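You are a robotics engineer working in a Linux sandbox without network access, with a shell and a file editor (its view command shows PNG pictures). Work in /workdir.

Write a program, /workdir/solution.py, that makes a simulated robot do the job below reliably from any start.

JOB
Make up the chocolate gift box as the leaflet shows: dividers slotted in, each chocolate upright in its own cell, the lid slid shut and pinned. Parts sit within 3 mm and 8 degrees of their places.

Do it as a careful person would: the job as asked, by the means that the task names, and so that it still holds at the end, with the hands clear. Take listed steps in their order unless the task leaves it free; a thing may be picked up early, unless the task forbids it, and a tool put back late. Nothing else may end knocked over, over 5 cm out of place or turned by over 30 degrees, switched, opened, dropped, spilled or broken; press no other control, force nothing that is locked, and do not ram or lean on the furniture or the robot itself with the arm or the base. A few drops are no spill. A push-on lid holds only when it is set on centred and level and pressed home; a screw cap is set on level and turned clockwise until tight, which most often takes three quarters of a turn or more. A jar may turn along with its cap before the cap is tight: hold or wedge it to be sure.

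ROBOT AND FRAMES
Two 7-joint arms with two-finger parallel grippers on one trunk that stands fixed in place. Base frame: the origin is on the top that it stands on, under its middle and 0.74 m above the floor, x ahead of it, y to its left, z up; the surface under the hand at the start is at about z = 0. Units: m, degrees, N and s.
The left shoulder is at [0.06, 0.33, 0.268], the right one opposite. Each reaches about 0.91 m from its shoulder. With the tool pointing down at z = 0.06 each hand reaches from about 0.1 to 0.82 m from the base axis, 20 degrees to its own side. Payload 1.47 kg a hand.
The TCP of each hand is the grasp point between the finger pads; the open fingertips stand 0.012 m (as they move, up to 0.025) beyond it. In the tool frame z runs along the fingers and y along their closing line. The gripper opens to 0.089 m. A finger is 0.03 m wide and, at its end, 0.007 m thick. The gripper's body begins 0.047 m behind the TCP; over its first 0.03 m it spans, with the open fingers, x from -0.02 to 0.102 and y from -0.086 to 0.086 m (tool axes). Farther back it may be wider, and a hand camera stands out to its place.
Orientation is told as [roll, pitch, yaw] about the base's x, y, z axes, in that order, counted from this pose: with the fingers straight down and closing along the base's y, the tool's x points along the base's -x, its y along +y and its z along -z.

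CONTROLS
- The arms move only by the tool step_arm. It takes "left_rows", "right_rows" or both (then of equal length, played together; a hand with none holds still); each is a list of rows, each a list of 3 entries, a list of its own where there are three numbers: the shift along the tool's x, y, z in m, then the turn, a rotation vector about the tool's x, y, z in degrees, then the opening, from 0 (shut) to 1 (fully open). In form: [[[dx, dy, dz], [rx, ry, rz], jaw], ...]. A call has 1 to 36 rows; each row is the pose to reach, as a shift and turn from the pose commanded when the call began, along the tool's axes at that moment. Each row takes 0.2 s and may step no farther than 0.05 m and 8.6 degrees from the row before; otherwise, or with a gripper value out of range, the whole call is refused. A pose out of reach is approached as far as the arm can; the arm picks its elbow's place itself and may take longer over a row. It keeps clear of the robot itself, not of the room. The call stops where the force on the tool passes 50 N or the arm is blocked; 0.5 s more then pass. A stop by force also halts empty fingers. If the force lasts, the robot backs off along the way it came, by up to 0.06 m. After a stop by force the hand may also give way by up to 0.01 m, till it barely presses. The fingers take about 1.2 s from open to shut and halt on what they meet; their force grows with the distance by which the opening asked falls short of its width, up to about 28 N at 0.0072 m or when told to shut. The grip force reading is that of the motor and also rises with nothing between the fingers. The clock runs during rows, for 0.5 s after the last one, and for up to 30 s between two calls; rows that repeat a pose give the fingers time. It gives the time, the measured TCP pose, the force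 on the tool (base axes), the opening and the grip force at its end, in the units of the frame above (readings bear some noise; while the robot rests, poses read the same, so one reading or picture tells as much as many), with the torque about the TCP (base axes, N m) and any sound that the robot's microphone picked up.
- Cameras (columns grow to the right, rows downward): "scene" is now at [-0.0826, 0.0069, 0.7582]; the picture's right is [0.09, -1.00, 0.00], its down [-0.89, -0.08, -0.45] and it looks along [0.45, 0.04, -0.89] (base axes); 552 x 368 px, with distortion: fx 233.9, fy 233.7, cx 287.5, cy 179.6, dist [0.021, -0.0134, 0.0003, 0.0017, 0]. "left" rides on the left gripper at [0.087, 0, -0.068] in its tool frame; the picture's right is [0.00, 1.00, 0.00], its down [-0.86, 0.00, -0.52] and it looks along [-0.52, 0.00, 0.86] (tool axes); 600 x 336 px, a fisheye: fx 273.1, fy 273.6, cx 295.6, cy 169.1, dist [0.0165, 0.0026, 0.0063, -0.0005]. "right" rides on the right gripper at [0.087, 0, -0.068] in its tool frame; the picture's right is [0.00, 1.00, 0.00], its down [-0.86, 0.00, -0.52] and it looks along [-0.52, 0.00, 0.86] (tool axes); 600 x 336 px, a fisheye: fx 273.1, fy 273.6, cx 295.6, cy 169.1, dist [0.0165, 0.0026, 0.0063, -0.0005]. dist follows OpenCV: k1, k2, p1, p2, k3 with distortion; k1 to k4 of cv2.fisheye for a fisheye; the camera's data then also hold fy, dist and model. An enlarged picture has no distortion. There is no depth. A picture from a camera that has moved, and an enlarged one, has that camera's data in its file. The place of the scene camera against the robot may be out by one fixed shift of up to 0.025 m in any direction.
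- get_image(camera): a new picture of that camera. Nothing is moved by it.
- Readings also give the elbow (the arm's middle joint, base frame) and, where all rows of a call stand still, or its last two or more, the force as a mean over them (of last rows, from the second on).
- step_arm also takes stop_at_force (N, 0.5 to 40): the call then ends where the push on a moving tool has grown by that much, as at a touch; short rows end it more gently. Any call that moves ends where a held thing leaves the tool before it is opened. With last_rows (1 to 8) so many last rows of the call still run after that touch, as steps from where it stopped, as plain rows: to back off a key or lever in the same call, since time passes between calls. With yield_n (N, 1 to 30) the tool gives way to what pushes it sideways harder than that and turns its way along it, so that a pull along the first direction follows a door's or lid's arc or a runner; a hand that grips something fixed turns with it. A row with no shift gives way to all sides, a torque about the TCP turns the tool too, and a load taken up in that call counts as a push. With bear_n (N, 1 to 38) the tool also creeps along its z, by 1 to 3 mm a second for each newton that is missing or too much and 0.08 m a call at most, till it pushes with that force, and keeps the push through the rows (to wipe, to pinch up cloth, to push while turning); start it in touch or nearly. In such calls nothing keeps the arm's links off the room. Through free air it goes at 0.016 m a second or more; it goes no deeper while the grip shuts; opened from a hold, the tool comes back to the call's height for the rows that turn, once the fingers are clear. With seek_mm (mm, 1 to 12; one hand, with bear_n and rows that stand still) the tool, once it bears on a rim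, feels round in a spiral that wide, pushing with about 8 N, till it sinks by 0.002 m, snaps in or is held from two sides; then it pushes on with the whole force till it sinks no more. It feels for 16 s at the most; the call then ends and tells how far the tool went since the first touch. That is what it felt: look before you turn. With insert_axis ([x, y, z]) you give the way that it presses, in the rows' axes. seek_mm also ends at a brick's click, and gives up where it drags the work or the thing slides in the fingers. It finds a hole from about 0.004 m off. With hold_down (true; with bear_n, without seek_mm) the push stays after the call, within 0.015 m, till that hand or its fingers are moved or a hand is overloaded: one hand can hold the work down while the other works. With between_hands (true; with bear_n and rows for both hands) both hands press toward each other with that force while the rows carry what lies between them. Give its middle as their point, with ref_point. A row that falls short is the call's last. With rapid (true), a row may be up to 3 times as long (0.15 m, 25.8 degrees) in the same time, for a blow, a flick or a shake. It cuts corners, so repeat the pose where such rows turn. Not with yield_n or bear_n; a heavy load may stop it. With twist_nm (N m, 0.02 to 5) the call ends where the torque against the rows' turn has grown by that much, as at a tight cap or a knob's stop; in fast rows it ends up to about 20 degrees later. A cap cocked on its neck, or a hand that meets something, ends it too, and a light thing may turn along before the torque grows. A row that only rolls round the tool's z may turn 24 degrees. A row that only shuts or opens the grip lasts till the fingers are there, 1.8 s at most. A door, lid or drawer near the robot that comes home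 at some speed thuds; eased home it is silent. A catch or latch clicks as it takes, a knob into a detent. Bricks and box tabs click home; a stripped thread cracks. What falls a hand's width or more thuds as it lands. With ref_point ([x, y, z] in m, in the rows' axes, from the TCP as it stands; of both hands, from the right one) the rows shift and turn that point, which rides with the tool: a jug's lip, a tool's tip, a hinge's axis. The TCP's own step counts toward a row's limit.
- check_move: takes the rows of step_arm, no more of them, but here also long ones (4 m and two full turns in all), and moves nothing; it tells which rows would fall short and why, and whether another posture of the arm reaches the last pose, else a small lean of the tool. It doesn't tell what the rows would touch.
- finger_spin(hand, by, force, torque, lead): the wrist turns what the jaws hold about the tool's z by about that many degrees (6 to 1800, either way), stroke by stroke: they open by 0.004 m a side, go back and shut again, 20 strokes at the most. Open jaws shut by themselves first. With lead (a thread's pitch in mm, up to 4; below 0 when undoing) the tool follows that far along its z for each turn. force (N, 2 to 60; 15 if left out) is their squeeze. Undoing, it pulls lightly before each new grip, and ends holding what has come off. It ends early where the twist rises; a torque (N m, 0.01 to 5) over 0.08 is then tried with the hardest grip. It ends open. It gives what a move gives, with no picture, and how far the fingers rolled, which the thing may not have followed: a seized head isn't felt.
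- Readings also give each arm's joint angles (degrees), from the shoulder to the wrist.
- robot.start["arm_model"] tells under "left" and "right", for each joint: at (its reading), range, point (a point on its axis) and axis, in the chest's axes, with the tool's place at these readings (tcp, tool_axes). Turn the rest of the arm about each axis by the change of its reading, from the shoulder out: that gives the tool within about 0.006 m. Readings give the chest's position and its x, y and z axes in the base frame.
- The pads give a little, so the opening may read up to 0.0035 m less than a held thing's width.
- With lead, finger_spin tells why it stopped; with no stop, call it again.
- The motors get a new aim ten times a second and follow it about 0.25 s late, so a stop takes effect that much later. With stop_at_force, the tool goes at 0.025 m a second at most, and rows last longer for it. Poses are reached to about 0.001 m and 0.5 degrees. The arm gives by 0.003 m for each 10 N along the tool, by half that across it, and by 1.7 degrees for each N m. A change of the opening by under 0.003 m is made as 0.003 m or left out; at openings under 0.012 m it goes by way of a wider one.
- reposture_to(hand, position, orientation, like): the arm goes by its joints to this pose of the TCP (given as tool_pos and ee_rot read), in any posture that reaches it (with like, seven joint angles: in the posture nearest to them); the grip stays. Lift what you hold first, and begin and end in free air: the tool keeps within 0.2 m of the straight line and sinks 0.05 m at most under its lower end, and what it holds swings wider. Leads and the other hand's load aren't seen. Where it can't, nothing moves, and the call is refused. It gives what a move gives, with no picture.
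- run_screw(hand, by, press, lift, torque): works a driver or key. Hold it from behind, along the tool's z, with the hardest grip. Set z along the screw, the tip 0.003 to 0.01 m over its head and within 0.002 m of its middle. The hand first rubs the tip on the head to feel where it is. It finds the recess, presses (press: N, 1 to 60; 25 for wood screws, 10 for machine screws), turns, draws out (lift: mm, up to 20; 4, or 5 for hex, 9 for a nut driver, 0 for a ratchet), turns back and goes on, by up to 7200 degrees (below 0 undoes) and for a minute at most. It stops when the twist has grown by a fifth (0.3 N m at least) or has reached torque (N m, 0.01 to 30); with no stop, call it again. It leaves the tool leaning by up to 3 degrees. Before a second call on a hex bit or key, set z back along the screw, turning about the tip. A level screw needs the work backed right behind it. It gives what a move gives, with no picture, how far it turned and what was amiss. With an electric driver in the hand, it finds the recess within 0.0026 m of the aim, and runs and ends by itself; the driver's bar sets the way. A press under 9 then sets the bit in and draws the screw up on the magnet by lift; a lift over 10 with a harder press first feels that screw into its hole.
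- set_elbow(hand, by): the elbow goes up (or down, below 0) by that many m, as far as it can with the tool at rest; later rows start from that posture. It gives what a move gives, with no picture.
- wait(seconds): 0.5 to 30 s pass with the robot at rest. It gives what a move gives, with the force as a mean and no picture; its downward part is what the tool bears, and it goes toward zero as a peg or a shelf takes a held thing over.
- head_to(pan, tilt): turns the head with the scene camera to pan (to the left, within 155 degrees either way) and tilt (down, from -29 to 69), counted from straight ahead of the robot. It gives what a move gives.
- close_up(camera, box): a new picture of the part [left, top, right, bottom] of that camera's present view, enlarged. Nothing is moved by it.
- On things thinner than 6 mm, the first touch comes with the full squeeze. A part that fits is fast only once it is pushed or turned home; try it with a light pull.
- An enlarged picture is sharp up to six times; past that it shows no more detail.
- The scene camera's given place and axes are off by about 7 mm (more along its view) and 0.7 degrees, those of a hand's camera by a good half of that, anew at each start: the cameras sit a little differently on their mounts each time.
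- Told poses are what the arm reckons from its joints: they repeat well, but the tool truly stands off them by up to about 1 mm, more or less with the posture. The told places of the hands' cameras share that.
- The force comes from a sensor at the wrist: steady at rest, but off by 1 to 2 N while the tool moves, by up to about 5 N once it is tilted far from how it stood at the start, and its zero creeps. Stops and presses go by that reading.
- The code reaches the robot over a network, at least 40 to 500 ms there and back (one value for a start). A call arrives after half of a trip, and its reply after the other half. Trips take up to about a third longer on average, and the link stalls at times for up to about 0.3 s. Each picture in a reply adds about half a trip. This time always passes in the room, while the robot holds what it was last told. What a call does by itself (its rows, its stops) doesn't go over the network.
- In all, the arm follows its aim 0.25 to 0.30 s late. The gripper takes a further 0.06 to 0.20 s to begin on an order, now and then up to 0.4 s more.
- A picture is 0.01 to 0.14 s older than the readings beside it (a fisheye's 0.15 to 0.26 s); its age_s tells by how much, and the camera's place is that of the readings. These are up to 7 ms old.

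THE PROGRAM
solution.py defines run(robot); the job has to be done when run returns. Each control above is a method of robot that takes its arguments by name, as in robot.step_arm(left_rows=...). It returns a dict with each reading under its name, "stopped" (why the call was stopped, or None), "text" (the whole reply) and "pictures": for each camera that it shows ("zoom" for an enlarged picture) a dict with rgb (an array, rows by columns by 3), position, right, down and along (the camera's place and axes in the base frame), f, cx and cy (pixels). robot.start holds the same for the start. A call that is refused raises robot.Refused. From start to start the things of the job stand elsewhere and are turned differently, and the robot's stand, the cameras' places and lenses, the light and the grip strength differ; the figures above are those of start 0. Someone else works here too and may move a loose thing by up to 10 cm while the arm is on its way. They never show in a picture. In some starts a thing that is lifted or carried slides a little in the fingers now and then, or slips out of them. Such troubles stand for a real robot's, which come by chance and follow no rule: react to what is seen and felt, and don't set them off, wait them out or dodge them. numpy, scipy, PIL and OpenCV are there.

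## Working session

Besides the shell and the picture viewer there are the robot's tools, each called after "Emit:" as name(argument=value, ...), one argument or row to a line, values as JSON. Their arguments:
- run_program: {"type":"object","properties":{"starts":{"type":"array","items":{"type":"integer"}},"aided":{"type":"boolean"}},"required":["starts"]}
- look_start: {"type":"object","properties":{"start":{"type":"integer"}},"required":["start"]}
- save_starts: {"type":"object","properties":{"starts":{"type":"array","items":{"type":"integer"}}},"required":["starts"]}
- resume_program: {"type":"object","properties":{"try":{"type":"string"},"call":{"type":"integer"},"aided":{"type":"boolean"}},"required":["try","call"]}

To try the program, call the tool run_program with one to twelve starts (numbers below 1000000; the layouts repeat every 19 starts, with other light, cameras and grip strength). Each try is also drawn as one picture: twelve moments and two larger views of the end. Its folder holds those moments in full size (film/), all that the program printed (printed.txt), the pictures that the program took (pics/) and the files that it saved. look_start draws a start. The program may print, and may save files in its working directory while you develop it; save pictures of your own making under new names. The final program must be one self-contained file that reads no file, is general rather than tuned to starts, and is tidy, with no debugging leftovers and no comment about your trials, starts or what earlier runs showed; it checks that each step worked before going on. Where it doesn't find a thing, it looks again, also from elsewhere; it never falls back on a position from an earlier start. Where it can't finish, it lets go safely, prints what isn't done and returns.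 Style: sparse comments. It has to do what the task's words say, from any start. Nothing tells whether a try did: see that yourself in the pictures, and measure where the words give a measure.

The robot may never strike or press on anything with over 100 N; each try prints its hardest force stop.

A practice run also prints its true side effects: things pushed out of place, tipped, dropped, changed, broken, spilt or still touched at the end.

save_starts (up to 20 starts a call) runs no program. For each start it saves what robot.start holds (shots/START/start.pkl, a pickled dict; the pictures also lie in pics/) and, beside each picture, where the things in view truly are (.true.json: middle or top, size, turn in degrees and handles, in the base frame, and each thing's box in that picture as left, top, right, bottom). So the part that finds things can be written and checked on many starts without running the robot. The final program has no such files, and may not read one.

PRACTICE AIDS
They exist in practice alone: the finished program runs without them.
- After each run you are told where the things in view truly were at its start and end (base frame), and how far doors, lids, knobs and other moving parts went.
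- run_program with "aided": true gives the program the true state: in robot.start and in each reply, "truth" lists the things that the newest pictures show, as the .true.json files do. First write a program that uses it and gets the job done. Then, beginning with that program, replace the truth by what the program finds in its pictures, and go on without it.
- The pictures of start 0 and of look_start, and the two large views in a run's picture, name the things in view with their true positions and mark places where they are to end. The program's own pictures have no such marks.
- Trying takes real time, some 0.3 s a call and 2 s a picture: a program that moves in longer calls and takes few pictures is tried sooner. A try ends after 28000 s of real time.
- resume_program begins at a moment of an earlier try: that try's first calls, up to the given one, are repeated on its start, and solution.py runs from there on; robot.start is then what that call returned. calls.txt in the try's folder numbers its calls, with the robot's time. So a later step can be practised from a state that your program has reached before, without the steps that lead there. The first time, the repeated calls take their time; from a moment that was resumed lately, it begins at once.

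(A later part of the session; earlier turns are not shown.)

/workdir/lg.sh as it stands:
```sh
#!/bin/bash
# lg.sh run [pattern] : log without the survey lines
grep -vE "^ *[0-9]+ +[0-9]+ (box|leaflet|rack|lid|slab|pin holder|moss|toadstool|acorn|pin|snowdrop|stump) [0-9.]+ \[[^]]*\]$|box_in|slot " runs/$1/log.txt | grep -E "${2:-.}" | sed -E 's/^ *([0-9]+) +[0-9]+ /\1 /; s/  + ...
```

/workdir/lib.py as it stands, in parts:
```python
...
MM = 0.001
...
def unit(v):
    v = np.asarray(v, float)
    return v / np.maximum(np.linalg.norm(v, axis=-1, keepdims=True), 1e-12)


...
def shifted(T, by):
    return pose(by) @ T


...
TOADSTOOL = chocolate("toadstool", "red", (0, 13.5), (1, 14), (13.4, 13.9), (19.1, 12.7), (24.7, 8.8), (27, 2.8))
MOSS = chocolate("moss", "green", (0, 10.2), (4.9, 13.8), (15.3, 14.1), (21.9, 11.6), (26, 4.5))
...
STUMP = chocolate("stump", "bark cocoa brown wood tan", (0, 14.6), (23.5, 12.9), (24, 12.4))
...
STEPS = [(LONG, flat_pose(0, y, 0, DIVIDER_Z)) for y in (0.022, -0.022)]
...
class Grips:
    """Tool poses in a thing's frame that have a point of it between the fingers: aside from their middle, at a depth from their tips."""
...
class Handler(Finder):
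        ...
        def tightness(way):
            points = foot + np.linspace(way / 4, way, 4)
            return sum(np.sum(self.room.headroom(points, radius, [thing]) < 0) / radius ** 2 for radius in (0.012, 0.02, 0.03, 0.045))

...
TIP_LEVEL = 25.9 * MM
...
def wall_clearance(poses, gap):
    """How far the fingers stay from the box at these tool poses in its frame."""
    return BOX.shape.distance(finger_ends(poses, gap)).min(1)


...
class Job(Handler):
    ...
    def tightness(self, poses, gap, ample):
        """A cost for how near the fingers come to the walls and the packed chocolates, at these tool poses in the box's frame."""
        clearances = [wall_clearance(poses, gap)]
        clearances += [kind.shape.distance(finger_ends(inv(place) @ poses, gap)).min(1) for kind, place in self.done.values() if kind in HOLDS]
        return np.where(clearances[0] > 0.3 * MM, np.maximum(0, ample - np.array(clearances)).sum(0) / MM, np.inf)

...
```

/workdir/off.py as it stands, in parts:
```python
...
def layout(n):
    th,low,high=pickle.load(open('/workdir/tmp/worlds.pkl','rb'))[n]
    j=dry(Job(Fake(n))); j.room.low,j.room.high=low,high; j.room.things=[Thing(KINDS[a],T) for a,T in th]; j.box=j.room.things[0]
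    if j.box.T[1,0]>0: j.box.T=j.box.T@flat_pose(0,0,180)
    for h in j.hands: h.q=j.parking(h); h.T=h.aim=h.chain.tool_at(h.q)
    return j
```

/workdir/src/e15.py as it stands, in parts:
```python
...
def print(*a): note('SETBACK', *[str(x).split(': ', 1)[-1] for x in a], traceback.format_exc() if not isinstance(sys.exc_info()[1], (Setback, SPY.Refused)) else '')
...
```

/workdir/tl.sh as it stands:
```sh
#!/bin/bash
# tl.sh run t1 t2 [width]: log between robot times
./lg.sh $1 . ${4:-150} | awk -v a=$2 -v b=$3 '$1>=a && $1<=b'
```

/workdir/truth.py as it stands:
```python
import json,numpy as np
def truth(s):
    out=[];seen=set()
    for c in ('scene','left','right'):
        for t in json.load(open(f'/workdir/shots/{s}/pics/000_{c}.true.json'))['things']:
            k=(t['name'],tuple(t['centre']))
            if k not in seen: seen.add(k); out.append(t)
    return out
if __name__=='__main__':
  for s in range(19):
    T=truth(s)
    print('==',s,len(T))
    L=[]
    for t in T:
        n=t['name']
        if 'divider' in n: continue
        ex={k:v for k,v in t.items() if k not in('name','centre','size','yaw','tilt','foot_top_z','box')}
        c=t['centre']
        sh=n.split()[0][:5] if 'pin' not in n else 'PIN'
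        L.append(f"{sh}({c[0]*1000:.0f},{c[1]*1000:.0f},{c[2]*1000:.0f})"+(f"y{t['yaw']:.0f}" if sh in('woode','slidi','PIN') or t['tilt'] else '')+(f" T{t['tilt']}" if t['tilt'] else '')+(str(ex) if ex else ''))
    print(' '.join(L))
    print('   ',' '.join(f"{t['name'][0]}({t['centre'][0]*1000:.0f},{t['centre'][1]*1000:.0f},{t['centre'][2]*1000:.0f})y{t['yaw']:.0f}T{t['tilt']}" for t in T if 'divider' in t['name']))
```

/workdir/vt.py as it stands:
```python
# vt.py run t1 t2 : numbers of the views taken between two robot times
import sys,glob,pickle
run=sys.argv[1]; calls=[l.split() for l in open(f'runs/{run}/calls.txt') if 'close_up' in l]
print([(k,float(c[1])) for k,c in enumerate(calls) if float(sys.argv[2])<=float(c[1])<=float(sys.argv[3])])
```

Emit:
run_program(
  starts=[19,36,21,22,24,28,30,33],
  aided=true,
)

```text
start 19: the program ran to its end; ended at 2271 s after 979 calls; force stops 0; side effects: none; picture: runs/036_start19/film.png
truly, at the start (base frame, m): wooden chocolate box middle [0.369, 0.066, 0.023], turned -88.0 degrees; long divider middle [0.277, -0.309, 0.019], turned -112.0 degrees; long divider middle [0.315, -0.325, 0.019], turned -112.0 degrees; short divider middle [0.354, -0.341, 0.019], turned -112.0 degrees; short divider middle [0.393, -0.357, 0.019], turned -112.0 degrees; moss chocolate middle [0.476, 0.228, 0.013], turned -78.0 degrees; toadstool chocolate middle [0.429, 0.286, 0.026], turned -76.0 degrees; stump chocolate middle [0.292, 0.454, 0.012], turned 117.0 degrees; snowdrop chocolate middle [0.225, 0.079, 0.014], turned -142.0 degrees; acorn chocolate middle [0.408, 0.434, 0.015], turned 129.0 degrees; moss chocolate middle [0.368, 0.498, 0.013], turned -100.0 degrees; toadstool chocolate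 middle [0.257, 0.186, 0.014], turned -157.0 degrees; stump chocolate middle [0.185, 0.134, 0.012], turned -9.0 degrees; snowdrop chocolate middle [0.212, -0.068, 0.014], turned 24.0 degrees; sliding lid middle [0.338, -0.13, 0.009], turned -96.0 degrees; toadstool lock pin middle [0.114, 0.201, 0.006], turned 9.0 degrees
truly, at the end (base frame, m): wooden chocolate box middle [0.37, 0.067, 0.023], turned -88.0 degrees; long divider middle [0.392, 0.068, 0.015], turned 92.0 degrees; long divider middle [0.348, 0.066, 0.015], turned -88.0 degrees; short divider middle [0.371, 0.043, 0.015], turned -178.0 degrees; short divider middle [0.369, 0.091, 0.015], turned 2.0 degrees; moss chocolate middle [0.476, 0.228, 0.013], turned -78.0 degrees; toadstool chocolate middle [0.321, 0.58, 0.013], turned 45.0 degrees; stump chocolate middle [0.413, 0.068, 0.017], turned 65.0 degrees; snowdrop chocolate middle [0.415, 0.021, 0.019], turned 62.0 degrees; acorn chocolate middle [0.408, 0.434, 0.015], turned 129.0 degrees; moss chocolate middle [0.368, 0.498, 0.013], turned -100.0 degrees; toadstool chocolate middle [0.412, 0.114, 0.019], turned -177.0 degrees; stump chocolate middle [0.185, 0.134, 0.012], turned -9.0 degrees; snowdrop chocolate middle [0.212, -0.068, 0.014], turned 24.0 degrees; sliding lid middle [0.338, -0.13, 0.009], turned -96.0 degrees; toadstool lock pin middle [0.114, 0.201, 0.006], turned 9.0 degrees

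start 36: the program ran to its end; ended at 2178 s after 1038 calls; force stops 0; side effects: none; picture: runs/036_start36/film.png
truly, at the start (base frame, m): wooden chocolate box middle [0.322, -0.025, 0.023], turned -68.0 degrees; long divider middle [0.285, -0.449, 0.019], turned -58.0 degrees; long divider middle [0.32, -0.427, 0.019], turned -58.0 degrees; short divider middle [0.356, -0.404, 0.019], turned -58.0 degrees; short divider middle [0.392, -0.382, 0.019], turned -58.0 degrees; moss chocolate middle [0.248, 0.165, 0.015], turned 15.0 degrees; toadstool chocolate middle [0.465, 0.207, 0.013], turned 87.0 degrees; stump chocolate middle [0.24, 0.114, 0.012], turned -4.0 degrees; snowdrop chocolate middle [0.473, 0.098, 0.014], turned 17.0 degrees; acorn chocolate middle [0.258, 0.344, 0.015], turned -77.0 degrees; moss chocolate middle [0.369, 0.185, 0.025], turned -127.0 degrees; toadstool chocolate middle [0.291, 0.409, 0.014], turned -125.0 degrees; stump chocolate middle [0.415, 0.34, 0.012], turned -70.0 degrees; snowdrop chocolate middle [0.483, 0.273, 0.014], turned 50.0 degrees; sliding lid middle [0.348, -0.223, 0.009], turned -90.0 degrees; toadstool lock pin middle [0.474, 0.044, 0.006], turned -37.0 degrees
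truly, at the end (base frame, m): wooden chocolate box middle [0.323, -0.023, 0.023], turned -68.0 degrees; long divider middle [0.343, -0.014, 0.015], turned 112.0 degrees; long divider middle [0.302, -0.031, 0.015], turned -68.0 degrees; short divider middle [0.194, -0.133, 0.01], turned 0.0 degrees; short divider middle [0.314, 0.0, 0.015], turned 22.0 degrees; moss chocolate middle [0.248, 0.165, 0.015], turned 15.0 degrees; toadstool chocolate middle [0.465, 0.207, 0.013], turned 87.0 degrees; stump chocolate middle [0.24, 0.114, 0.012], turned -4.0 degrees; snowdrop chocolate middle [0.381, -0.049, 0.019], turned -146.0 degrees; acorn chocolate middle [0.258, 0.344, 0.015], turned -77.0 degrees; moss chocolate middle [0.369, 0.185, 0.025], turned -127.0 degrees; toadstool chocolate middle [0.346, 0.037, 0.019], turned -79.0 degrees; stump chocolate middle [0.364, -0.006, 0.017], turned -48.0 degrees; snowdrop chocolate middle [0.199, -0.118, 0.014], turned 45.0 degrees; sliding lid middle [0.348, -0.223, 0.009], turned -90.0 degrees; toadstool lock pin middle [0.474, 0.044, 0.006], turned -37.0 degrees

start 21: the program ran to its end; ended at 1845 s after 996 calls; force stops 0; side effects: none; picture: runs/036_start21/film.png
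truly, at the start (base frame, m): wooden chocolate box middle [0.289, -0.095, 0.023], turned -93.0 degrees; long divider middle [0.308, -0.494, 0.019], turned -96.0 degrees; long divider middle [0.35, -0.498, 0.019], turned -96.0 degrees; short divider middle [0.392, -0.503, 0.019], turned -96.0 degrees; short divider middle [0.434, -0.508, 0.019], turned -96.0 degrees; moss chocolate middle [0.203, 0.31, 0.013], turned -79.0 degrees; toadstool chocolate middle [0.204, 0.149, 0.026], turned -77.0 degrees; stump chocolate middle [0.191, 0.057, 0.012], turned 1.0 degrees; snowdrop chocolate middle [0.424, -0.112, 0.014], turned -131.0 degrees; acorn chocolate middle [0.296, 0.042, 0.018], turned 146.0 degrees; moss chocolate middle [0.33, 0.336, 0.013], turned 77.0 degrees; toadstool chocolate middle [0.293, 0.217, 0.026], turned -110.0 degrees; stump chocolate middle [0.383, 0.233, 0.013], turned 97.0 degrees; snowdrop chocolate middle [0.415, 0.082, 0.011], turned 99.0 degrees; sliding lid middle [0.322, -0.292, 0.009], turned -96.0 degrees; toadstool lock pin middle [0.469, 0.207, 0.006], turned 124.0 degrees
truly, at the end (base frame, m): wooden chocolate box middle [0.29, -0.095, 0.023], turned -94.0 degrees; long divider middle [0.312, -0.097, 0.015], turned 86.0 degrees; long divider middle [0.268, -0.094, 0.015], turned -94.0 degrees; short divider middle [0.288, -0.119, 0.015], turned 176.0 degrees; short divider middle [0.292, -0.072, 0.015], turned -4.0 degrees; moss chocolate middle [0.287, -0.142, 0.018], turned 83.0 degrees; toadstool chocolate middle [0.339, -0.051, 0.019], turned 14.0 degrees; stump chocolate middle [0.541, -0.45, 0.013], turned 52.0 degrees; snowdrop chocolate middle [0.294, -0.049, 0.019], turned -91.0 degrees; acorn chocolate middle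 [0.296, 0.042, 0.018], turned 146.0 degrees; moss chocolate middle [0.396, 0.318, 0.013], turned 77.0 degrees; toadstool chocolate middle [0.293, 0.217, 0.026], turned -110.0 degrees; stump chocolate middle [0.333, -0.099, 0.017], turned -140.0 degrees; snowdrop chocolate middle [0.33, -0.145, 0.019], turned 74.0 degrees; sliding lid middle [0.322, -0.292, 0.009], turned -96.0 degrees; toadstool lock pin middle [0.469, 0.207, 0.006], turned 124.0 degrees

start 22: the program ran to its end; ended at 1305 s after 727 calls; force stops 0; side effects: none; picture: runs/036_start22/film.png
truly, at the start (base frame, m): wooden chocolate box middle [0.348, 0.058, 0.023], turned -93.0 degrees; long divider middle [0.334, -0.328, 0.019], turned -84.0 degrees; long divider middle [0.376, -0.323, 0.019], turned -84.0 degrees; short divider middle [0.418, -0.319, 0.019], turned -84.0 degrees; short divider middle [0.459, -0.315, 0.019], turned -84.0 degrees; moss chocolate middle [0.459, 0.245, 0.013], turned 46.0 degrees; toadstool chocolate middle [0.326, 0.334, 0.026], turned -143.0 degrees; stump chocolate middle [0.303, 0.213, 0.024], turned 161.0 degrees; snowdrop chocolate middle [0.456, 0.178, 0.014], turned -13.0 degrees; acorn chocolate middle [0.461, 0.084, 0.015], turned 84.0 degrees; moss chocolate middle [0.145, 0.262, 0.013], turned -113.0 degrees; toadstool chocolate middle [0.266, 0.432, 0.014], turned -133.0 degrees; stump chocolate middle [0.232, 0.386, 0.012], turned -179.0 degrees; snowdrop chocolate middle [0.225, 0.129, 0.014], turned 134.0 degrees; sliding lid middle [0.293, -0.131, 0.009], turned -84.0 degrees; toadstool lock pin middle [0.461, 0.309, 0.007], turned -9.0 degrees
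truly, at the end (base frame, m): wooden chocolate box middle [0.349, 0.058, 0.023], turned -93.0 degrees; long divider middle [0.371, 0.057, 0.015], turned -93.0 degrees; long divider middle [0.327, 0.06, 0.015], turned -93.0 degrees; short divider middle [0.347, 0.035, 0.015], turned -3.0 degrees; short divider middle [0.35, 0.082, 0.015], turned -3.0 degrees; moss chocolate middle [0.459, 0.245, 0.013], turned 46.0 degrees; toadstool chocolate middle [0.326, 0.334, 0.026], turned -143.0 degrees; stump chocolate middle [0.303, 0.213, 0.024], turned 161.0 degrees; snowdrop chocolate middle [0.22, 0.014, 0.014], turned -60.0 degrees; acorn chocolate middle [0.461, 0.084, 0.015], turned 84.0 degrees; moss chocolate middle [0.145, 0.262, 0.013], turned -113.0 degrees; toadstool chocolate middle [0.395, 0.102, 0.019], turned -103.0 degrees; stump chocolate middle [0.232, 0.386, 0.012], turned -179.0 degrees; snowdrop chocolate middle [0.391, 0.009, 0.019], turned 142.0 degrees; sliding lid middle [0.293, -0.131, 0.009], turned -84.0 degrees; toadstool lock pin middle [0.461, 0.309, 0.007], turned -9.0 degrees

start 24: the program ran to its end; ended at 1558 s after 868 calls; force stops 0; side effects: none; picture: runs/036_start24/film.png
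truly, at the start (base frame, m): wooden chocolate box middle [0.283, -0.075, 0.023], turned -85.0 degrees; long divider middle [0.364, -0.492, 0.019], turned -65.0 degrees; long divider middle [0.402, -0.474, 0.019], turned -65.0 degrees; short divider middle [0.44, -0.457, 0.019], turned -65.0 degrees; short divider middle [0.478, -0.439, 0.019], turned -65.0 degrees; moss chocolate middle [0.399, 0.242, 0.013], turned -108.0 degrees; toadstool chocolate middle [0.41, 0.18, 0.014], turned -115.0 degrees; stump chocolate middle [0.187, 0.19, 0.012], turned -107.0 degrees; snowdrop chocolate middle [0.403, 0.019, 0.011], turned 48.0 degrees; acorn chocolate middle [0.157, -0.028, 0.015], turned 146.0 degrees; moss chocolate middle [0.355, 0.191, 0.025], turned -36.0 degrees; toadstool chocolate middle [0.347, 0.364, 0.014], turned -169.0 degrees; stump chocolate middle [0.407, -0.172, 0.012], turned 124.0 degrees; snowdrop chocolate middle [0.151, -0.186, 0.014], turned -172.0 degrees; sliding lid middle [0.295, -0.26, 0.009], turned -93.0 degrees; toadstool lock pin middle [0.117, 0.223, 0.006], turned -79.0 degrees
truly, at the end (base frame, m): wooden chocolate box middle [0.283, -0.079, 0.023], turned -85.0 degrees; long divider middle [0.305, -0.077, 0.015], turned 95.0 degrees; long divider middle [0.261, -0.081, 0.015], turned 96.0 degrees; short divider middle [0.286, -0.103, 0.015], turned -175.0 degrees; short divider middle [0.281, -0.056, 0.015], turned 5.0 degrees; moss chocolate middle [0.441, 0.207, 0.013], turned -110.0 degrees; toadstool chocolate middle [0.41, 0.18, 0.014], turned -115.0 degrees; stump chocolate middle [0.187, 0.19, 0.012], turned -107.0 degrees; snowdrop chocolate middle [0.331, -0.121, 0.019], turned 139.0 degrees; acorn chocolate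 middle [0.157, -0.028, 0.015], turned 146.0 degrees; moss chocolate middle [0.355, 0.191, 0.025], turned -36.0 degrees; toadstool chocolate middle [0.322, -0.028, 0.019], turned 52.0 degrees; stump chocolate middle [0.326, -0.075, 0.017], turned 175.0 degrees; snowdrop chocolate middle [0.279, -0.032, 0.019], turned -93.0 degrees; sliding lid middle [0.295, -0.26, 0.009], turned -93.0 degrees; toadstool lock pin middle [0.117, 0.223, 0.006], turned -79.0 degrees

start 28: the program ran to its end; ended at 1599 s after 708 calls; force stops 0; side effects: none; picture: runs/036_start28/film.png
truly, at the start (base frame, m): wooden chocolate box middle [0.348, -0.026, 0.023], turned -90.0 degrees; long divider middle [0.336, -0.401, 0.019], turned -116.0 degrees; long divider middle [0.374, -0.42, 0.019], turned -116.0 degrees; short divider middle [0.412, -0.438, 0.019], turned -116.0 degrees; short divider middle [0.45, -0.456, 0.019], turned -116.0 degrees; moss chocolate middle [0.455, 0.181, 0.015], turned 31.0 degrees; toadstool chocolate middle [0.324, 0.421, 0.014], turned -104.0 degrees; stump chocolate middle [0.237, -0.075, 0.012], turned -138.0 degrees; snowdrop chocolate middle [0.461, -0.064, 0.014], turned 101.0 degrees; acorn chocolate middle [0.214, 0.278, 0.015], turned -27.0 degrees; moss chocolate middle [0.331, 0.094, 0.025], turned 115.0 degrees; toadstool chocolate middle [0.412, 0.344, 0.014], turned -83.0 degrees; stump chocolate middle [0.461, -0.137, 0.012], turned -59.0 degrees; snowdrop chocolate middle [0.204, -0.011, 0.014], turned 75.0 degrees; sliding lid middle [0.298, -0.222, 0.009], turned 24.0 degrees; toadstool lock pin middle [0.163, 0.231, 0.006], turned -173.0 degrees
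truly, at the end (base frame, m): wooden chocolate box middle [0.348, -0.025, 0.023], turned -90.0 degrees; long divider middle [0.371, -0.025, 0.015], turned -90.0 degrees; long divider middle [0.327, -0.025, 0.015], turned -90.0 degrees; short divider middle [0.348, -0.049, 0.015], turned 0.0 degrees; short divider middle [0.348, -0.002, 0.015], turned 0.0 degrees; moss chocolate middle [0.349, -0.071, 0.018], turned -14.0 degrees; toadstool chocolate middle [0.46, -0.287, 0.013], turned 158.0 degrees; stump chocolate middle [0.237, -0.075, 0.012], turned -138.0 degrees; snowdrop chocolate middle [0.349, 0.022, 0.019], turned 160.0 degrees; acorn chocolate middle [0.214, 0.278, 0.015], turned -27.0 degrees; moss chocolate middle [0.331, 0.094, 0.025], turned 115.0 degrees; toadstool chocolate middle [0.392, 0.022, 0.019], turned 144.0 degrees; stump chocolate middle [0.392, -0.024, 0.017], turned -98.0 degrees; snowdrop chocolate middle [0.393, -0.072, 0.019], turned 145.0 degrees; sliding lid middle [0.298, -0.222, 0.009], turned 24.0 degrees; toadstool lock pin middle [0.163, 0.231, 0.006], turned -173.0 degrees

start 30: the program ran to its end; ended at 2421 s after 1161 calls; force stops 0; side effects: none; picture: runs/036_start30/film.png
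truly, at the start (base frame, m): wooden chocolate box middle [0.278, -0.129, 0.023], turned -98.0 degrees; long divider middle [0.143, -0.546, 0.019], turned -68.0 degrees; long divider middle [0.182, -0.53, 0.019], turned -68.0 degrees; short divider middle [0.221, -0.514, 0.019], turned -68.0 degrees; short divider middle [0.259, -0.498, 0.019], turned -68.0 degrees; moss chocolate middle [0.238, 0.313, 0.013], turned 18.0 degrees; toadstool chocolate middle [0.348, 0.054, 0.014], turned 21.0 degrees; stump chocolate middle [0.271, 0.132, 0.024], turned 100.0 degrees; snowdrop chocolate middle [0.126, 0.178, 0.014], turned 135.0 degrees; acorn chocolate middle [0.101, -0.092, 0.015], turned -31.0 degrees; moss chocolate middle [0.141, -0.174, 0.013], turned -169.0 degrees; toadstool chocolate middle [0.318, -0.033, 0.013], turned -4.0 degrees; stump chocolate middle [0.363, 0.198, 0.012], turned -167.0 degrees; snowdrop chocolate middle [0.191, 0.15, 0.026], turned 27.0 degrees; sliding lid middle [0.242, -0.328, 0.009], turned -97.0 degrees; toadstool lock pin middle [0.324, 0.358, 0.006], turned -151.0 degrees
truly, at the end (base frame, m): wooden chocolate box middle [0.28, -0.13, 0.023], turned -99.0 degrees; long divider middle [0.301, -0.133, 0.015], turned 81.0 degrees; long divider middle [0.258, -0.127, 0.015], turned 81.0 degrees; short divider middle [0.277, -0.153, 0.015], turned 171.0 degrees; short divider middle [0.283, -0.106, 0.015], turned 171.0 degrees; moss chocolate middle [0.273, -0.176, 0.018], turned 67.0 degrees; toadstool chocolate middle [0.33, -0.09, 0.019], turned -116.0 degrees; stump chocolate middle [0.388, -0.562, 0.012], turned -130.0 degrees; snowdrop chocolate middle [0.316, -0.182, 0.019], turned -130.0 degrees; acorn chocolate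 middle [0.101, -0.092, 0.015], turned -31.0 degrees; moss chocolate middle [0.141, -0.174, 0.013], turned -169.0 degrees; toadstool chocolate middle [0.318, -0.033, 0.013], turned -4.0 degrees; stump chocolate middle [0.323, -0.137, 0.017], turned 133.0 degrees; snowdrop chocolate middle [0.287, -0.084, 0.019], turned 7.0 degrees; sliding lid middle [0.242, -0.328, 0.009], turned -97.0 degrees; toadstool lock pin middle [0.324, 0.358, 0.006], turned -151.0 degrees

start 33: the program ran to its end; ended at 1436 s after 785 calls; force stops 0; side effects: none; picture: runs/036_start33/film.png
truly, at the start (base frame, m): wooden chocolate box middle [0.347, 0.057, 0.023], turned -91.0 degrees; long divider middle [0.325, -0.32, 0.019], turned -110.0 degrees; long divider middle [0.364, -0.334, 0.019], turned -110.0 degrees; short divider middle [0.404, -0.348, 0.019], turned -110.0 degrees; short divider middle [0.443, -0.362, 0.019], turned -110.0 degrees; moss chocolate middle [0.309, 0.425, 0.014], turned 93.0 degrees; toadstool chocolate middle [0.469, 0.052, 0.014], turned 30.0 degrees; stump chocolate middle [0.264, 0.403, 0.012], turned 1.0 degrees; snowdrop chocolate middle [0.474, 0.166, 0.014], turned 179.0 degrees; acorn chocolate middle [0.312, 0.212, 0.027], turned -135.0 degrees; moss chocolate middle [0.462, 0.249, 0.013], turned -85.0 degrees; toadstool chocolate middle [0.37, 0.507, 0.014], turned 141.0 degrees; stump chocolate middle [0.231, 0.1, 0.012], turned -174.0 degrees; snowdrop chocolate middle [0.229, 0.233, 0.011], turned 41.0 degrees; sliding lid middle [0.392, -0.13, 0.009], turned -78.0 degrees; toadstool lock pin middle [0.184, 0.39, 0.006], turned 16.0 degrees
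truly, at the end (base frame, m): wooden chocolate box middle [0.347, 0.057, 0.023], turned -91.0 degrees; long divider middle [0.369, 0.057, 0.015], turned -91.0 degrees; long divider middle [0.326, 0.058, 0.015], turned -91.0 degrees; short divider middle [0.347, 0.034, 0.015], turned -1.0 degrees; short divider middle [0.347, 0.081, 0.015], turned -1.0 degrees; moss chocolate middle [0.31, 0.424, 0.014], turned 93.0 degrees; toadstool chocolate middle [0.392, 0.103, 0.019], turned -127.0 degrees; stump chocolate middle [0.391, 0.057, 0.017], turned -99.0 degrees; snowdrop chocolate middle [0.474, 0.166, 0.014], turned 179.0 degrees; acorn chocolate middle [0.312, 0.212, 0.027], turned -135.0 degrees; moss chocolate middle [0.462, 0.249, 0.013], turned -85.0 degrees; toadstool chocolate middle [0.221, -0.08, 0.014], turned 93.0 degrees; stump chocolate middle [0.231, 0.1, 0.012], turned -174.0 degrees; snowdrop chocolate middle [0.39, 0.011, 0.019], turned -92.0 degrees; sliding lid middle [0.392, -0.13, 0.009], turned -78.0 degrees; toadstool lock pin middle [0.184, 0.39, 0.006], turned 16.0 degrees
```

```bash
cd /workdir; for s in 19 36 21 22; do echo == $s; ./lg.sh 036_start$s 'STRAY|STROKE|SETBACK|set down|BACK OUT| end |CRASH' 75 | sed 's/SETBACK //'; done
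```

```text
== 19
206 the long divider slipped out of the fingers. 
608 DROPPED. 
718 STRAY toadstool [ 54.5 -43.83 17.94] 95
758 set down [540.38 359.69 12.44] tilt 0 drop 2.5
791 STRAY toadstool [ 54.41 -43.77 18.23] 94
813 STROKE [-1.19 24.97 0.01] [ 0.5 -0.9 8.1] 0.8805685175718239
841 STRAY toadstool [ 52.65 -43.86 18.16] 95
864 STROKE [-1.12 24.97 0.02] [ 0.8 -1.8 8. ] 1.077570315001837
891 STRAY toadstool [ 50.64 -43.87 18.13] 95
914 STROKE [-1.12 24.97 0. ] [ 0.9 -1.9 6.7] 0.8322202540781352
942 STRAY toadstool [ 48.28 -43.86 17.98] 95
965 STROKE [-1.13 24.97 0. ] [ 0.9 -2.4 7.1] 0.9167576361520866
993 STRAY toadstool [ 45.15 -44.03 17.93] 95
1016 STROKE [-0.96 24.98 0.03] [ 1. -2.4 5.3] 0.19408283630407974
1017 the toadstool cannot be got out of the box. 
1150 STRAY toadstool [ 41.77 -44.04 17.89] 95
1173 STROKE [-0.94 24.98 -0.02] [ 1.2 -3.8 4.7] -1.0160581708719973
1201 STRAY toadstool [ 38.2 -43.91 17.94] 95
1225 STROKE [-1.01 22.02 -0. ] [ 1.1 -2.3 3.6] -0.7494307043445364
1252 STRAY toadstool [ 34.39 -44.01 17.59] 95
1274 STROKE [-0.63 16.33 0.01] [ 0.7 -2. 3.3] -0.5466544179071262
1302 STRAY toadstool [ 32.06 -43.95 18.23] 95
1341 set down [319.45 581.25 13.42] tilt 94 drop -0.5
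1739 DROPPED. 
1851 STRAY stump [ 4.67 -48.78 18.49] 94
1890 set down [539.98 360.09 10.23] tilt 0 drop 0.2
1919 STRAY stump [ 4.68 -48.93 17.78] 95
1942 STROKE [ 7.24 -23.93 -0.01] [-0.7 -0.2 6.1] 0.14805537054388834
1970 STRAY stump [ 18.81 -48.62 18.44] 94
2009 set down [220.25 20.21 13.81] tilt 94 drop 0.1
2204 set down [220.13 19.91 16.98] tilt 15 drop 1.6
2271 end [6] [0, 1, 2, 3, 4, 5, 6]
== 36
473 DROPPED. 
573 STRAY snowdrop [-1.9 4.69 18.97] 1
608 set down [ 520.14 -519.56 10.28] tilt 0 drop 0.4
637 STRAY snowdrop [-1.69 4.64 19.27] 1
660 STROKE [-13.9 20.78 -0.02] [-0.6 0.2 4.1] 1.5916791157542658
684 STRAY snowdrop [ 0.23 5.96 19.16] 2
705 STROKE [-14.63 20.27 -0.03] [-0.9 -0.3 4.3] 1.4030781019406733
730 STRAY snowdrop [ 1.65 5.49 19.37] 2
751 STROKE [-13.99 20.72 -0.02] [-0.7 0. 4.7] 1.1117614241264588
775 STRAY snowdrop [ 2.08 5.3 18.81] 1
796 STROKE [-13.77 20.86 -0.03] [-1.3 0. 5.3] 1.9209138870506306
820 STRAY snowdrop [ 1.35 5.63 19.11] 1
842 STROKE [-14.15 20.61 -0.01] [-1. -0.1 3.5] 1.754356195115242
844 the snowdrop cannot be got out of the box. 
948 STRAY snowdrop [ 2.41 6.22 19.27] 2
970 STROKE [-14.43 20.41 -0.02] [-0.9 0.5 4.8] 1.4594071614696946
994 STRAY snowdrop [ 4.91 4.78 18.7 ] 1
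1015 STROKE [-12.98 21.37 -0.01] [-0.7 0.8 4.7] 2.033063457961622
1039 STRAY snowdrop [ 6.16 4.74 18.6 ] 1
1060 STROKE [-12.8 21.47 -0.01] [-0.6 0.3 4.5] 2.0799795098151925
1084 STRAY snowdrop [ 8.35 4.61 18.27] 3
1120 set down [ 199.95 -119.89 12.53] tilt 3 drop -0.1
1404 the fingers met something beside the snowdrop. 
1493 the fingers met something beside the snowdrop. 
1602 the fingers met something beside the snowdrop. 
1725 the fingers met something beside the snowdrop. 
1826 the fingers met something beside the snowdrop. 
1947 the fingers met something beside the snowdrop. 
2055 the fingers met something beside the snowdrop. 
2174 the fingers met something beside the snowdrop. 
2178 end [7] [0, 1, 2, 3, 4, 5, 6]
== 21
425 set down [418.12 309.2 14.26] tilt 100 drop 0.4
461 set down [419.93 310.04 15.77] tilt 0 drop 3.7
538 DROPPED. 
632 STRAY stump [54.43 7.22 17.85] 95
664 set down [ 560.46 -509.57 9.96] tilt 0 drop -0.0
690 STRAY stump [54.29 7.18 18.41] 94
712 STROKE [-4.07 24.67 -0.02] [ 0.5 -0.4 9.1] 2.403890637705554
733 STRAY stump [50.42 6.63 17.85] 95
752 STROKE [-4.37 24.61 -0. ] [ 0.1 -1.5 8.6] 3.1409784340495834
775 STRAY stump [47.82 1.54 18.16] 94
798 STROKE [ 0.04 25. 0.02] [ 0.5 0.3 -0.1] 1.7490787207854186
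819 STRAY stump [45.62 1.33 17.58] 95
838 STROKE [ 0.13 25. 0. ] [ 0.5 -1.9 5.6] 1.928133687104365
860 STRAY stump [40.81 0.76 18.2 ] 94
882 STROKE [ 0.54 24.99 0.02] [ 0.3 -0.9 3. ] 0.2262565563439442
884 the stump cannot be got out of the box. 
980 STRAY stump [35.82 -0.2 18.11] 94
999 STROKE [ 1.51 18.42 -0. ] [ 0.4 -1.4 3.3] 0.004705569892425598
1021 STRAY stump [33.6 1.25 20.01] 81
1040 STROKE [-0.89 15.23 -0.01] [ 0.6 -1.9 3.5] -0.9586742501239767
1062 STRAY stump [22.4 -0.55 16.78] 85
1095 set down [ 539.76 -450.3 16.07] tilt 85 drop 0.4
1233 set down [419.81 290.25 18.26] tilt 0 drop 6.2
1406 set down [419.86 289.86 12.6 ] tilt 0 drop 0.6
1436 DROPPED. 
1537 STRAY moss [-33.23 31.57 36.23] 54
1571 set down [ 199.63 -590.77 15.08] tilt 82 drop 0.4
1608 the moss is not where it should be. 
1788 set down [ 200.18 -590.38 17.18] tilt 5 drop 4.3
1844 end [8] [0, 1, 2, 3, 4, 5, 6, 7, 8]
== 22
378 DROPPED. 
468 STRAY toadstool [-43.02 6.67 18.6 ] 1
502 set down [319.43 575.56 10.1 ] tilt 0 drop 0.0
527 STRAY toadstool [-43.5 6.73 18.21] 2
547 STROKE [ -9.28 -23.21 -0.07] [ 0.5 -0.3 1.4] -0.46355074081318864
568 STRAY toadstool [-31.07 4.3 18.34] 1
601 set down [220.11 15.1 12.26] tilt 1 drop -0.0
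648 the left hand finds no free way. 
897 DROPPED. 
981 STRAY snowdrop [45.62 6.84 18.59] 87
1011 set down [319.72 574.52 10.5 ] tilt 0 drop 0.5
1035 STRAY snowdrop [45.45 6.86 18.65] 88
1057 STROKE [-6.08 24.25 0.07] [0.3 0.5 6.1] 1.6208305685924338
1078 STRAY snowdrop [17.06 4.99 19.55] 1
1111 set down [219.86 14.97 12.63] tilt 1 drop 0.4
1305 end [5] [0, 1, 2, 3, 4, 5]
```

```bash
cd /workdir; for s in 24 28 30 33; do echo == $s; ./lg.sh 036_start$s 'STRAY|SETBACK|BACK OUT| end |CRASH' 75 | sed 's/SETBACK //'; done; ./tl.sh 036_start36 1118 1500 140 | grep -v "true-est\|refit box"
```

```text
== 24
504 DROPPED. 
598 STRAY snowdrop [ -2.14 -38.85 18.82] 90
657 STRAY snowdrop [ -2.23 -38.72 18.92] 89
700 STRAY snowdrop [-30.18 -39.66 19.51] 1
1103 DROPPED. 
1193 STRAY snowdrop [ 2.47 1.5 18.33] 88
1249 STRAY snowdrop [ 2.45 1.6 18.48] 88
1290 STRAY snowdrop [15.27 0.34 18.91] 89
1558 end [7] [0, 1, 2, 3, 4, 5, 6, 7]
== 28
466 DROPPED. 
586 STRAY toadstool [ 46.64 -41.3 17.79] 95
653 STRAY toadstool [ 46.9 -41.35 17.48] 94
708 STRAY toadstool [ 33.29 -42.14 17.23] 94
1346 DROPPED. 
1467 STRAY moss [-25.51 50.57 38.22] 2
1599 end [8] [0, 1, 2, 3, 4, 5, 6, 7, 8]
== 30
565 DROPPED. 
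672 STRAY stump [-40.96 5.18 32.03] 81
688 the stump is not where it should be. 
793 STRAY stump [-43.89 -2.84 18.58] 95
857 STRAY stump [-44.2 -2.81 18.41] 94
903 STRAY stump [-38.5 -1.47 17.92] 95
951 STRAY stump [-36.85 -1.15 18.09] 95
996 STRAY stump [-33.55 5.27 36.87] 90
1010 the stump is not where it should be. 
1118 STRAY stump [-36.07 -0.83 18.31] 95
1164 STRAY stump [-35.39 -0.73 18.45] 95
1212 STRAY stump [-32.52 5.8 35.32] 90
1238 the fingers missed the stump. 
1346 STRAY stump [-34.98 3.69 17.9 ] 95
1390 STRAY stump [-31.61 -1.04 18.08] 94
1792 DROPPED. 
1895 STRAY moss [-8.4 2.05 19.43] 88
1961 STRAY moss [-8.42 2.09 19.4 ] 88
2008 STRAY moss [ 3.85 2.35 19.36] 86
2057 STRAY moss [17.2 2.71 19.25] 88
2420 end [8] [0, 1, 2, 3, 4, 5, 6, 7, 8]
== 33
396 DROPPED. 
486 STRAY toadstool [ 23.03 -38.02 38.37] 1
691 the toadstool does not sit in its place. 
781 STRAY toadstool [-45.9 47.37 18.45] 1
987 DROPPED. 
1073 STRAY stump [ -4.65 -44.58 18.74] 96
1131 STRAY stump [ -4.29 -45.1 18. ] 93
1175 STRAY stump [-18.17 -43.57 18.61] 96
1436 end [6] [0, 1, 2, 3, 4, 5, 6]
1120 set down [ 199.95 -119.89 12.53] tilt 3 drop -0.1
1123 STEP short divider [-23.5 0. ] 
1129 refit rack [ 0.09 -0.3 0.33 0.02 0.01 -0.15] 0.95
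1138 stray [0.76, 0.62, 0.32, 0.3]
1166 stray [0.91, 0.62, 0.66, 0.47]
1166 FALLEN [ 519.89 -519.61 10.03] roll -0 share 0.91
1177 approach short divider right 0.0 0.0 -15.0 1.3 cost -1.3
1183 grasp short divider 0.003 0.0027 25.5 [-1.3 0.5 -0.4]
1191 refit short divider [-0.2 0.05 0.17 -0. 0.09 -0.03] 1.0
1191 rel [-0.08 -1.64 65.35 -0.19 -0.03 0.16]
1193 refit short divider [ 0.09 -0.43 -0.03 -0.04 0.04 0.01] 0.96
1193 rel [-0.09 -0.73 47.75 -0.22 0.04 0.17]
1205 stop step_arm 563 stopped in row 5 (right hand): touch
1205 down 0 left 0.2
1220 refit short divider [-0.03 0.47 0.29 0.06 -0.09 -0.01] 0.93
1220 CHECK short divider [-0.03 0.47 0.29 0.06 -0.09 -0.01]
1239 inspect snowdrop [472.1 97.57 12.55] tilt 1 share 0.90 lead 0.58
1246 approach snowdrop left 140.0 0.0 -10.0 0.0 cost 6.7
1246 refit snowdrop [-0.54 0.03 -0.75 0.14 -0.02 -0. ] 0.78
1252 grasp snowdrop 0.0282 0.0273 13.0 [ 1.2 -0.3 0.2]
1259 refit snowdrop [ 0.3 0.4 -0.35 0.31 -0.03 -0. ] 0.67
1259 miss [-0.37 0.34 0. ] clear [0.38]
1264 left 0.0 [-0.15 0.18 11.74]
1278 refit snowdrop [-0.46 0.52 -0.02 -0.14 -0.14 -0. ] 0.62
1278 CHECK snowdrop [-0.46 0.52 -0.02 -0.14 -0.14 -0. ]
1278 STEP stump [ 0. 44.] 
1338 inspect stump [413.75 339.74 12.17] tilt 1 share 0.83 lead 0.53
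1344 approach stump left 180.0 0.0 0.0 0.0 cost 0.0
1344 refit stump [-0.72 -0.23 -1.37 -0.15 -0.92 -0. ] 0.68
1351 grasp stump 0.0275 0.0265 13.2 [0.7 0. 0.1]
1357 refit stump [ 0.12 -0.08 -0.28 -0.28 -3.76 -0. ] 0.85
1357 miss [-0.08 -0.12 0. ] clear [5.84]
1361 left 0.0 [-0.48 0.42 11.18]
1376 refit stump [-0.79 -0.22 -0.32 -0.16 0.31 0. ] 0.66
1376 CHECK stump [-0.79 -0.22 -0.32 -0.16 0.31 0. ]
1376 STEP snowdrop [-47. 0.] 
1392 inspect snowdrop [ 199.54 -118.33 12.11] tilt 1 share 0.72 lead 0.42
1400 approach snowdrop right 140.0 0.0 0.0 0.0 cost 0.0
1400 refit snowdrop [ 0.16 -0.63 0.61 -0.08 0.06 0. ] 0.55
1404 stop step_arm 672 stopped in row 8 (right hand): touch
1404 SETBACK the fingers met something beside the snowdrop. 
1404 STEP snowdrop [-47. 0.] 
1465 refit snowdrop [ 3.15 -3.08 0.02 0.02 0.03 0. ] 0.21
1482 inspect snowdrop [ 199.4 -117.95 12.06] tilt 0 share 0.70 lead 0.47
1489 approach snowdrop right 140.0 0.0 0.0 0.0 cost 0.0
1489 refit snowdrop [-0.1 0.03 0.09 0.09 0.07 -0. ] 0.55
1493 stop step_arm 714 stopped in row 8 (right hand): touch
1493 SETBACK the fingers met something beside the snowdrop. 
1493 STEP snowdrop [-47. 0.] 
```

```bash
cd /workdir; ./tl.sh 036_start33 500 900 140 | grep -v "refit box" | grep -v "refit toad"; ./tl.sh 036_start22 602 700 120 | head -8
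```

```text
502 approach toadstool left 179.3292631320599 0.0 0.0 7.0 cost 0.8
502 true-est toadstool [0.03 0.26 0.54] tilt 0 1 
508 grasp toadstool 0.0279 0.0261 12.5 [ 0.2 -0.3 0. ]
516 set down [220.63 -80.24 12.65] tilt 1 drop 0.4
555 inspect toadstool [468.83 52.05 11.54] tilt 4 share 0.91 lead 0.69
562 approach toadstool left 20.0 0.0 10.0 0.0 cost 6.7
562 true-est toadstool [-0.11 -0.13 0.96] tilt 0 0 
568 grasp toadstool 0.0279 0.0261 11.1 [ 0.3 -0.2 0.1]
575 true-est toadstool [-0.31 0.61 1.19] tilt 0 1 
575 miss [-0.07 -0.62 0. ] clear [2.27]
580 left 0.0 [ 0.5 0.28 12.74]
593 CHECK toadstool [ 0.93 3.49 -0.19 -0.02 -0.03 0. ]
593 true-est toadstool [-0.24 0.18 0.67] tilt 0 0 
603 stop step_arm 330 stopped in row 7 (left hand): touch
615 CHECK toadstool [ 0.97 3.41 -0.12 -0.09 -0.11 0. ]
615 true-est toadstool [-0.22 0.32 0.36] tilt 0 0 
624 stop step_arm 343 stopped in row 8 (left hand): touch
636 CHECK toadstool [ 0.95 3.49 -0.19 -0.1 -0.07 0. ]
636 true-est toadstool [-0.25 0.41 0.66] tilt 0 0 
646 stop step_arm 356 stopped in row 8 (left hand): touch
658 CHECK toadstool [ 0.96 3.45 -0.19 -0.2 -0.07 0. ]
658 true-est toadstool [-0.32 0.3 0.41] tilt 0 0 
668 stop step_arm 369 stopped in row 7 (left hand): touch
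680 CHECK toadstool [ 0.96 3.44 -0.18 -0.12 -0.09 0. ]
680 true-est toadstool [-0.13 0.26 0.32] tilt 0 0 
690 stop step_arm 382 stopped in row 8 (left hand): touch
691 SETBACK the toadstool does not sit in its place. 
691 STEP toadstool [-47. 44.] 
749 LOOK TWICE {'toadstool': -1}
781 among 0.8 0.89
781 STRAY toadstool [-45.9 47.37 18.45] 1
781 true-est toadstool [-0.41 0.5 0.64] tilt 0 1 
802 CHECK toadstool [ 0.91 3.52 -0.26 0.1 -0. 0. ]
802 true-est toadstool [-0.21 0.38 0.87] tilt 0 0 
813 pinch toadstool -12.0 [-1.85 -3.13 0. ] 0.023 0.0183 3.5 [0. 0.3 1.7]
815 drawn 0.018 2.3 [ 1.7 -0.2 2.4]
828 CHECK toadstool [ 0.35 0.65 -0.2 -0.09 -0.08 0. ]
828 true-est toadstool [-0.46 0.65 0.53] tilt 0 0 
828 STEP snowdrop [47. 44.] 
838 inspect snowdrop [239.87 231.99 17.84] tilt 60 share 0.60 lead 0.03
842 inspect snowdrop [230.39 232.85 12.1 ] tilt 120 share 0.61 lead 0.27
849 approach snowdrop left 165.0 115.0 -9.0 4.0 cost 13.6
849 refit snowdrop [-0.09 -0.39 -0.39 0.01 0.16 -0. ] 0.99
849 true-est snowdrop [-0.2 -0.41 -0.09] tilt 121 120 
854 grasp snowdrop 0.0282 0.0267 14.0 [ 0. 0.2 -0.1]
866 set down [359.39 541.72 13.95] tilt 100 drop 0.1
878 inspect snowdrop [359.66 543.83 13.79] tilt 88 share 0.87 lead 0.32
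884 approach snowdrop left 180.0 65.0 -9.0 4.0 cost 2.2
884 refit snowdrop [ 0.22 -0.03 -0.14 -0.04 -0.02 -0. ] 0.71
884 true-est snowdrop [-0.01 0.3 0.15] tilt 89 88 
890 grasp snowdrop 0.028 0.0267 16.1 [-0.2 0.1 0.1]
892 REFUSED reposture_to it found no way there; nothing moved left [0.38 0.54 0.08] [-20.49 45.56 -0.01 89.57 -19.44 107.41 164.98]
604 STEP short divider [-23.5 0. ] 
645 refit rack [-0.11 -0.41 0.49 -0.01 -0.01 0.1 ] 0.93
648 stray [0.27, 0.26, 0.18, 0.23]
648 SETBACK the left hand finds no free way. 
648 STEP short divider [-23.5 0. ] 
694 refit box [0.32 1.72 0.04 0.07 0.06 0.07] 0.91
694 refit short divider [ 0.28 -0. 0.68 -0.23 0.66 -0.12] 0.25
```

```bash
cd /workdir; python3 vt.py 036_start33 585 630; sed -n '326,333p' runs/036_start33/calls.txt; grep -h -c "pinch " runs/03[1-6]_*/log.txt | paste -sd+ | bc; grep -h -A1 "CHECK \(toad\|moss\|snow\|acorn\|stump\)" runs/03[1-6]_*/log.txt | wc -l; grep -A2 "CHECK \(toad\|moss\|snow\|acorn\|stump\)" runs/03[1-6]_*/log.txt | grep "touch" | cut -c1-100
```

```text
[(71, 586.9), (72, 593.2), (73, 608.4), (74, 614.7), (75, 630.0)]
326 598.2 s step_arm
327 599.3 s reposture_to
328 599.5 s check_move
329 600.5 s step_arm
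330 602.6 s step_arm
331 604.1 s step_arm
332 606.0 s step_arm
333 607.1 s reposture_to
1667
runs/031_start117/log.txt-1585 1474   stop step_arm 840 stopped in row 9 (right hand): touch
runs/031_start117/log.txt-1611 1491   stop step_arm 853 stopped in row 9 (right hand): touch
runs/031_start117/log.txt-1809 1646   stop step_arm 954 stopped in row 9 (right hand): touch
runs/032_start178/log.txt-1463 1697   stop step_arm 788 stopped in row 9 (right hand): touch
runs/032_start180/log.txt-1153 1233   stop step_arm 547 stopped in row 9 (right hand): touch
runs/034_start205/log.txt-1171 1300   stop step_arm 591 stopped in row 9 (right hand): touch
runs/034_start205/log.txt-1204 1332   stop step_arm 607 stopped in row 7 (right hand): touch
runs/034_start205/log.txt-1231 1357   stop step_arm 620 stopped in row 9 (right hand): touch
runs/034_start206/log.txt- 864 1004   stop step_arm 541 stopped in row 9 (left hand): touch
runs/034_start210/log.txt- 966 1188   stop step_arm 581 stopped in row 9 (right hand): touch
runs/036_start33/log.txt- 603  871   stop step_arm 330 stopped in row 7 (left hand): touch
runs/036_start33/log.txt- 624  897   stop step_arm 343 stopped in row 8 (left hand): touch
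runs/036_start33/log.txt- 646  929   stop step_arm 356 stopped in row 8 (left hand): touch
runs/036_start33/log.txt- 668  958   stop step_arm 369 stopped in row 7 (left hand): touch
runs/036_start33/log.txt- 690  986   stop step_arm 382 stopped in row 8 (left hand): touchbash: bc: command not found
```

```bash
cd /workdir; cat runs/03[1-6]_*/log.txt | grep -c " pinch "; ./tl.sh 034_start205 1280 1400 120 | grep -v "refit\|true-est"; cat > tmp/x.py <<'E'
from off import *
j=layout(14)
for kind,place,miss in ((TOADSTOOL,STEPS[4][1],(.93,3.49)),(TOADSTOOL,STEPS[4][1],(-3,3)),(TOADSTOOL,STEPS[4][1],(-2,0)),(STUMP,STEPS[11][1],(2,-2)),(MOSS,STEPS[10][1],(-3,-3)),(MOSS,STEPS[10][1],(0,-5)),(TOADSTOOL,STEPS[12][1],(0,-3))):
    j.done={k:STEPS[k] for k in range(13) if STEPS[k][1] is not place}; sh=kind.shape
    z = TIP_LEVEL - place[2, 3]
    grips = Grips(z * Z, 2 * np.interp(z, sh.z, sh.r), range(0, 180, 15), (0,), range(-12, 13, 2)); miss=np.r_[miss,0]*MM
    poses, gap = shifted(place, miss) @ grips.poses, grips.width + 3 * MM
    a,b=j.tightness(poses, gap, 2 * MM),j.tightness(place @ grips.poses, gap, 2 * MM); c=(grips.aside / 8) ** 2- 2 * abs(poses[:, :3, 1] @ unit(miss)); w=wall_clearance(poses,gap)*1e3
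    print(kind.name,miss*1e3,[(grips.yaw[k].item(),grips.aside[k].item(),round(w[k].item(),1),round((a+b+c)[k].item(),1)) for k in np.argsort(a+b+c)[:5]])
E
python3 tmp/x.py
```

```text
21
1280 CHECK moss [ 0.51 0.51 0.12 0. -0. 0. ]
1280 STEP stump [ 0. 44.] again
1295 CHECK stump [-0.3 -0.93 -0.44 -0.27 0.61 0. ]
1295 STEP toadstool [ 0. -44.] again
1310 CHECK toadstool [-0.6 1.34 -0.19 -0.17 -0.07 0. ]
1310 STEP acorn [0. 0.] again
1324 CHECK acorn [ 0.73 0.39 0.05 0.01 -0.14 0. ]
1324 STEP lid [0. 0.] 
1337 LID [ 392.87 -220.95 -0.38 0.03 0.14 -93.84] 0.92
1347 approach lid right 270.0 0.0 0.0 0.0 cost 0.0
1354 grasp lid 0.0111 0.0115 19.4 [ 0.8 -0.1 -0.1]
1366 lid 140 [ 0.8 0. -1.1] [140.6 -0.29 2.29 -0.14 -2.26 0.13]
1369 lid 125 [ 0.9 -0.1 -1.2] [124.44 0.28 1.3 -0.1 -0.92 0.16]
1372 lid 100 [ 0.8 -0.1 -1.1] [99.97 -0.37 0.57 0.15 -0.14 0.04]
1376 lid 80 [ 0.8 -0.5 -0.5] [79.95 -0.29 -0.39 0.02 -0.05 0.23]
1380 lid 60 [ 0.9 -0.2 -1.3] [60.57 -0.52 -0.41 -0.05 -0.14 0.1 ]
1388 lid home [ 1.5 -1.7 -0.4] 0.0173
toadstool [0.93 3.49 0.  ] [(135.0, -12.0, 0.7, 3.4), (0.0, -12.0, 0.0, inf), (0.0, -8.0, 0.0, inf), (0.0, -10.0, 0.0, inf), (0.0, -4.0, 0.0, inf)]
toadstool [-3.  3.  0.] [(135.0, -12.0, 0.6, 3.7), (0.0, -12.0, 0.0, inf), (0.0, -8.0, 0.0, inf), (0.0, -10.0, 0.0, inf), (0.0, -4.0, 0.0, inf)]
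toadstool [-2.  0.  0.] [(135.0, -10.0, 1.7, 0.5), (135.0, -12.0, 3.3, 0.9), (0.0, -12.0, 0.0, inf), (0.0, -10.0, 0.0, inf), (0.0, -4.0, 0.0, inf)]
stump [ 2. -2.  0.] [(135.0, 12.0, 0.5, 7.5), (0.0, -12.0, 0.0, inf), (0.0, -8.0, 0.0, inf), (0.0, -10.0, 0.0, inf), (0.0, -4.0, 0.0, inf)]
moss [-3. -3.  0.] [(0.0, -12.0, 0.0, inf), (0.0, -10.0, 0.0, inf), (0.0, -8.0, 0.0, inf), (0.0, -6.0, 0.0, inf), (0.0, -4.0, 0.0, inf)]
moss [ 0. -5.  0.] [(0.0, -12.0, 0.0, inf), (0.0, -10.0, 0.0, inf), (0.0, -8.0, 0.0, inf), (0.0, -6.0, 0.0, inf), (0.0, -4.0, 0.0, inf)]
toadstool [ 0. -3.  0.] [(105.0, 4.0, 1.7, -0.0), (75.0, 4.0, 1.7, -0.0), (90.0, 0.0, 2.5, -0.0), (75.0, 6.0, 3.7, 0.0), (105.0, 6.0, 3.7, 0.0)]
```

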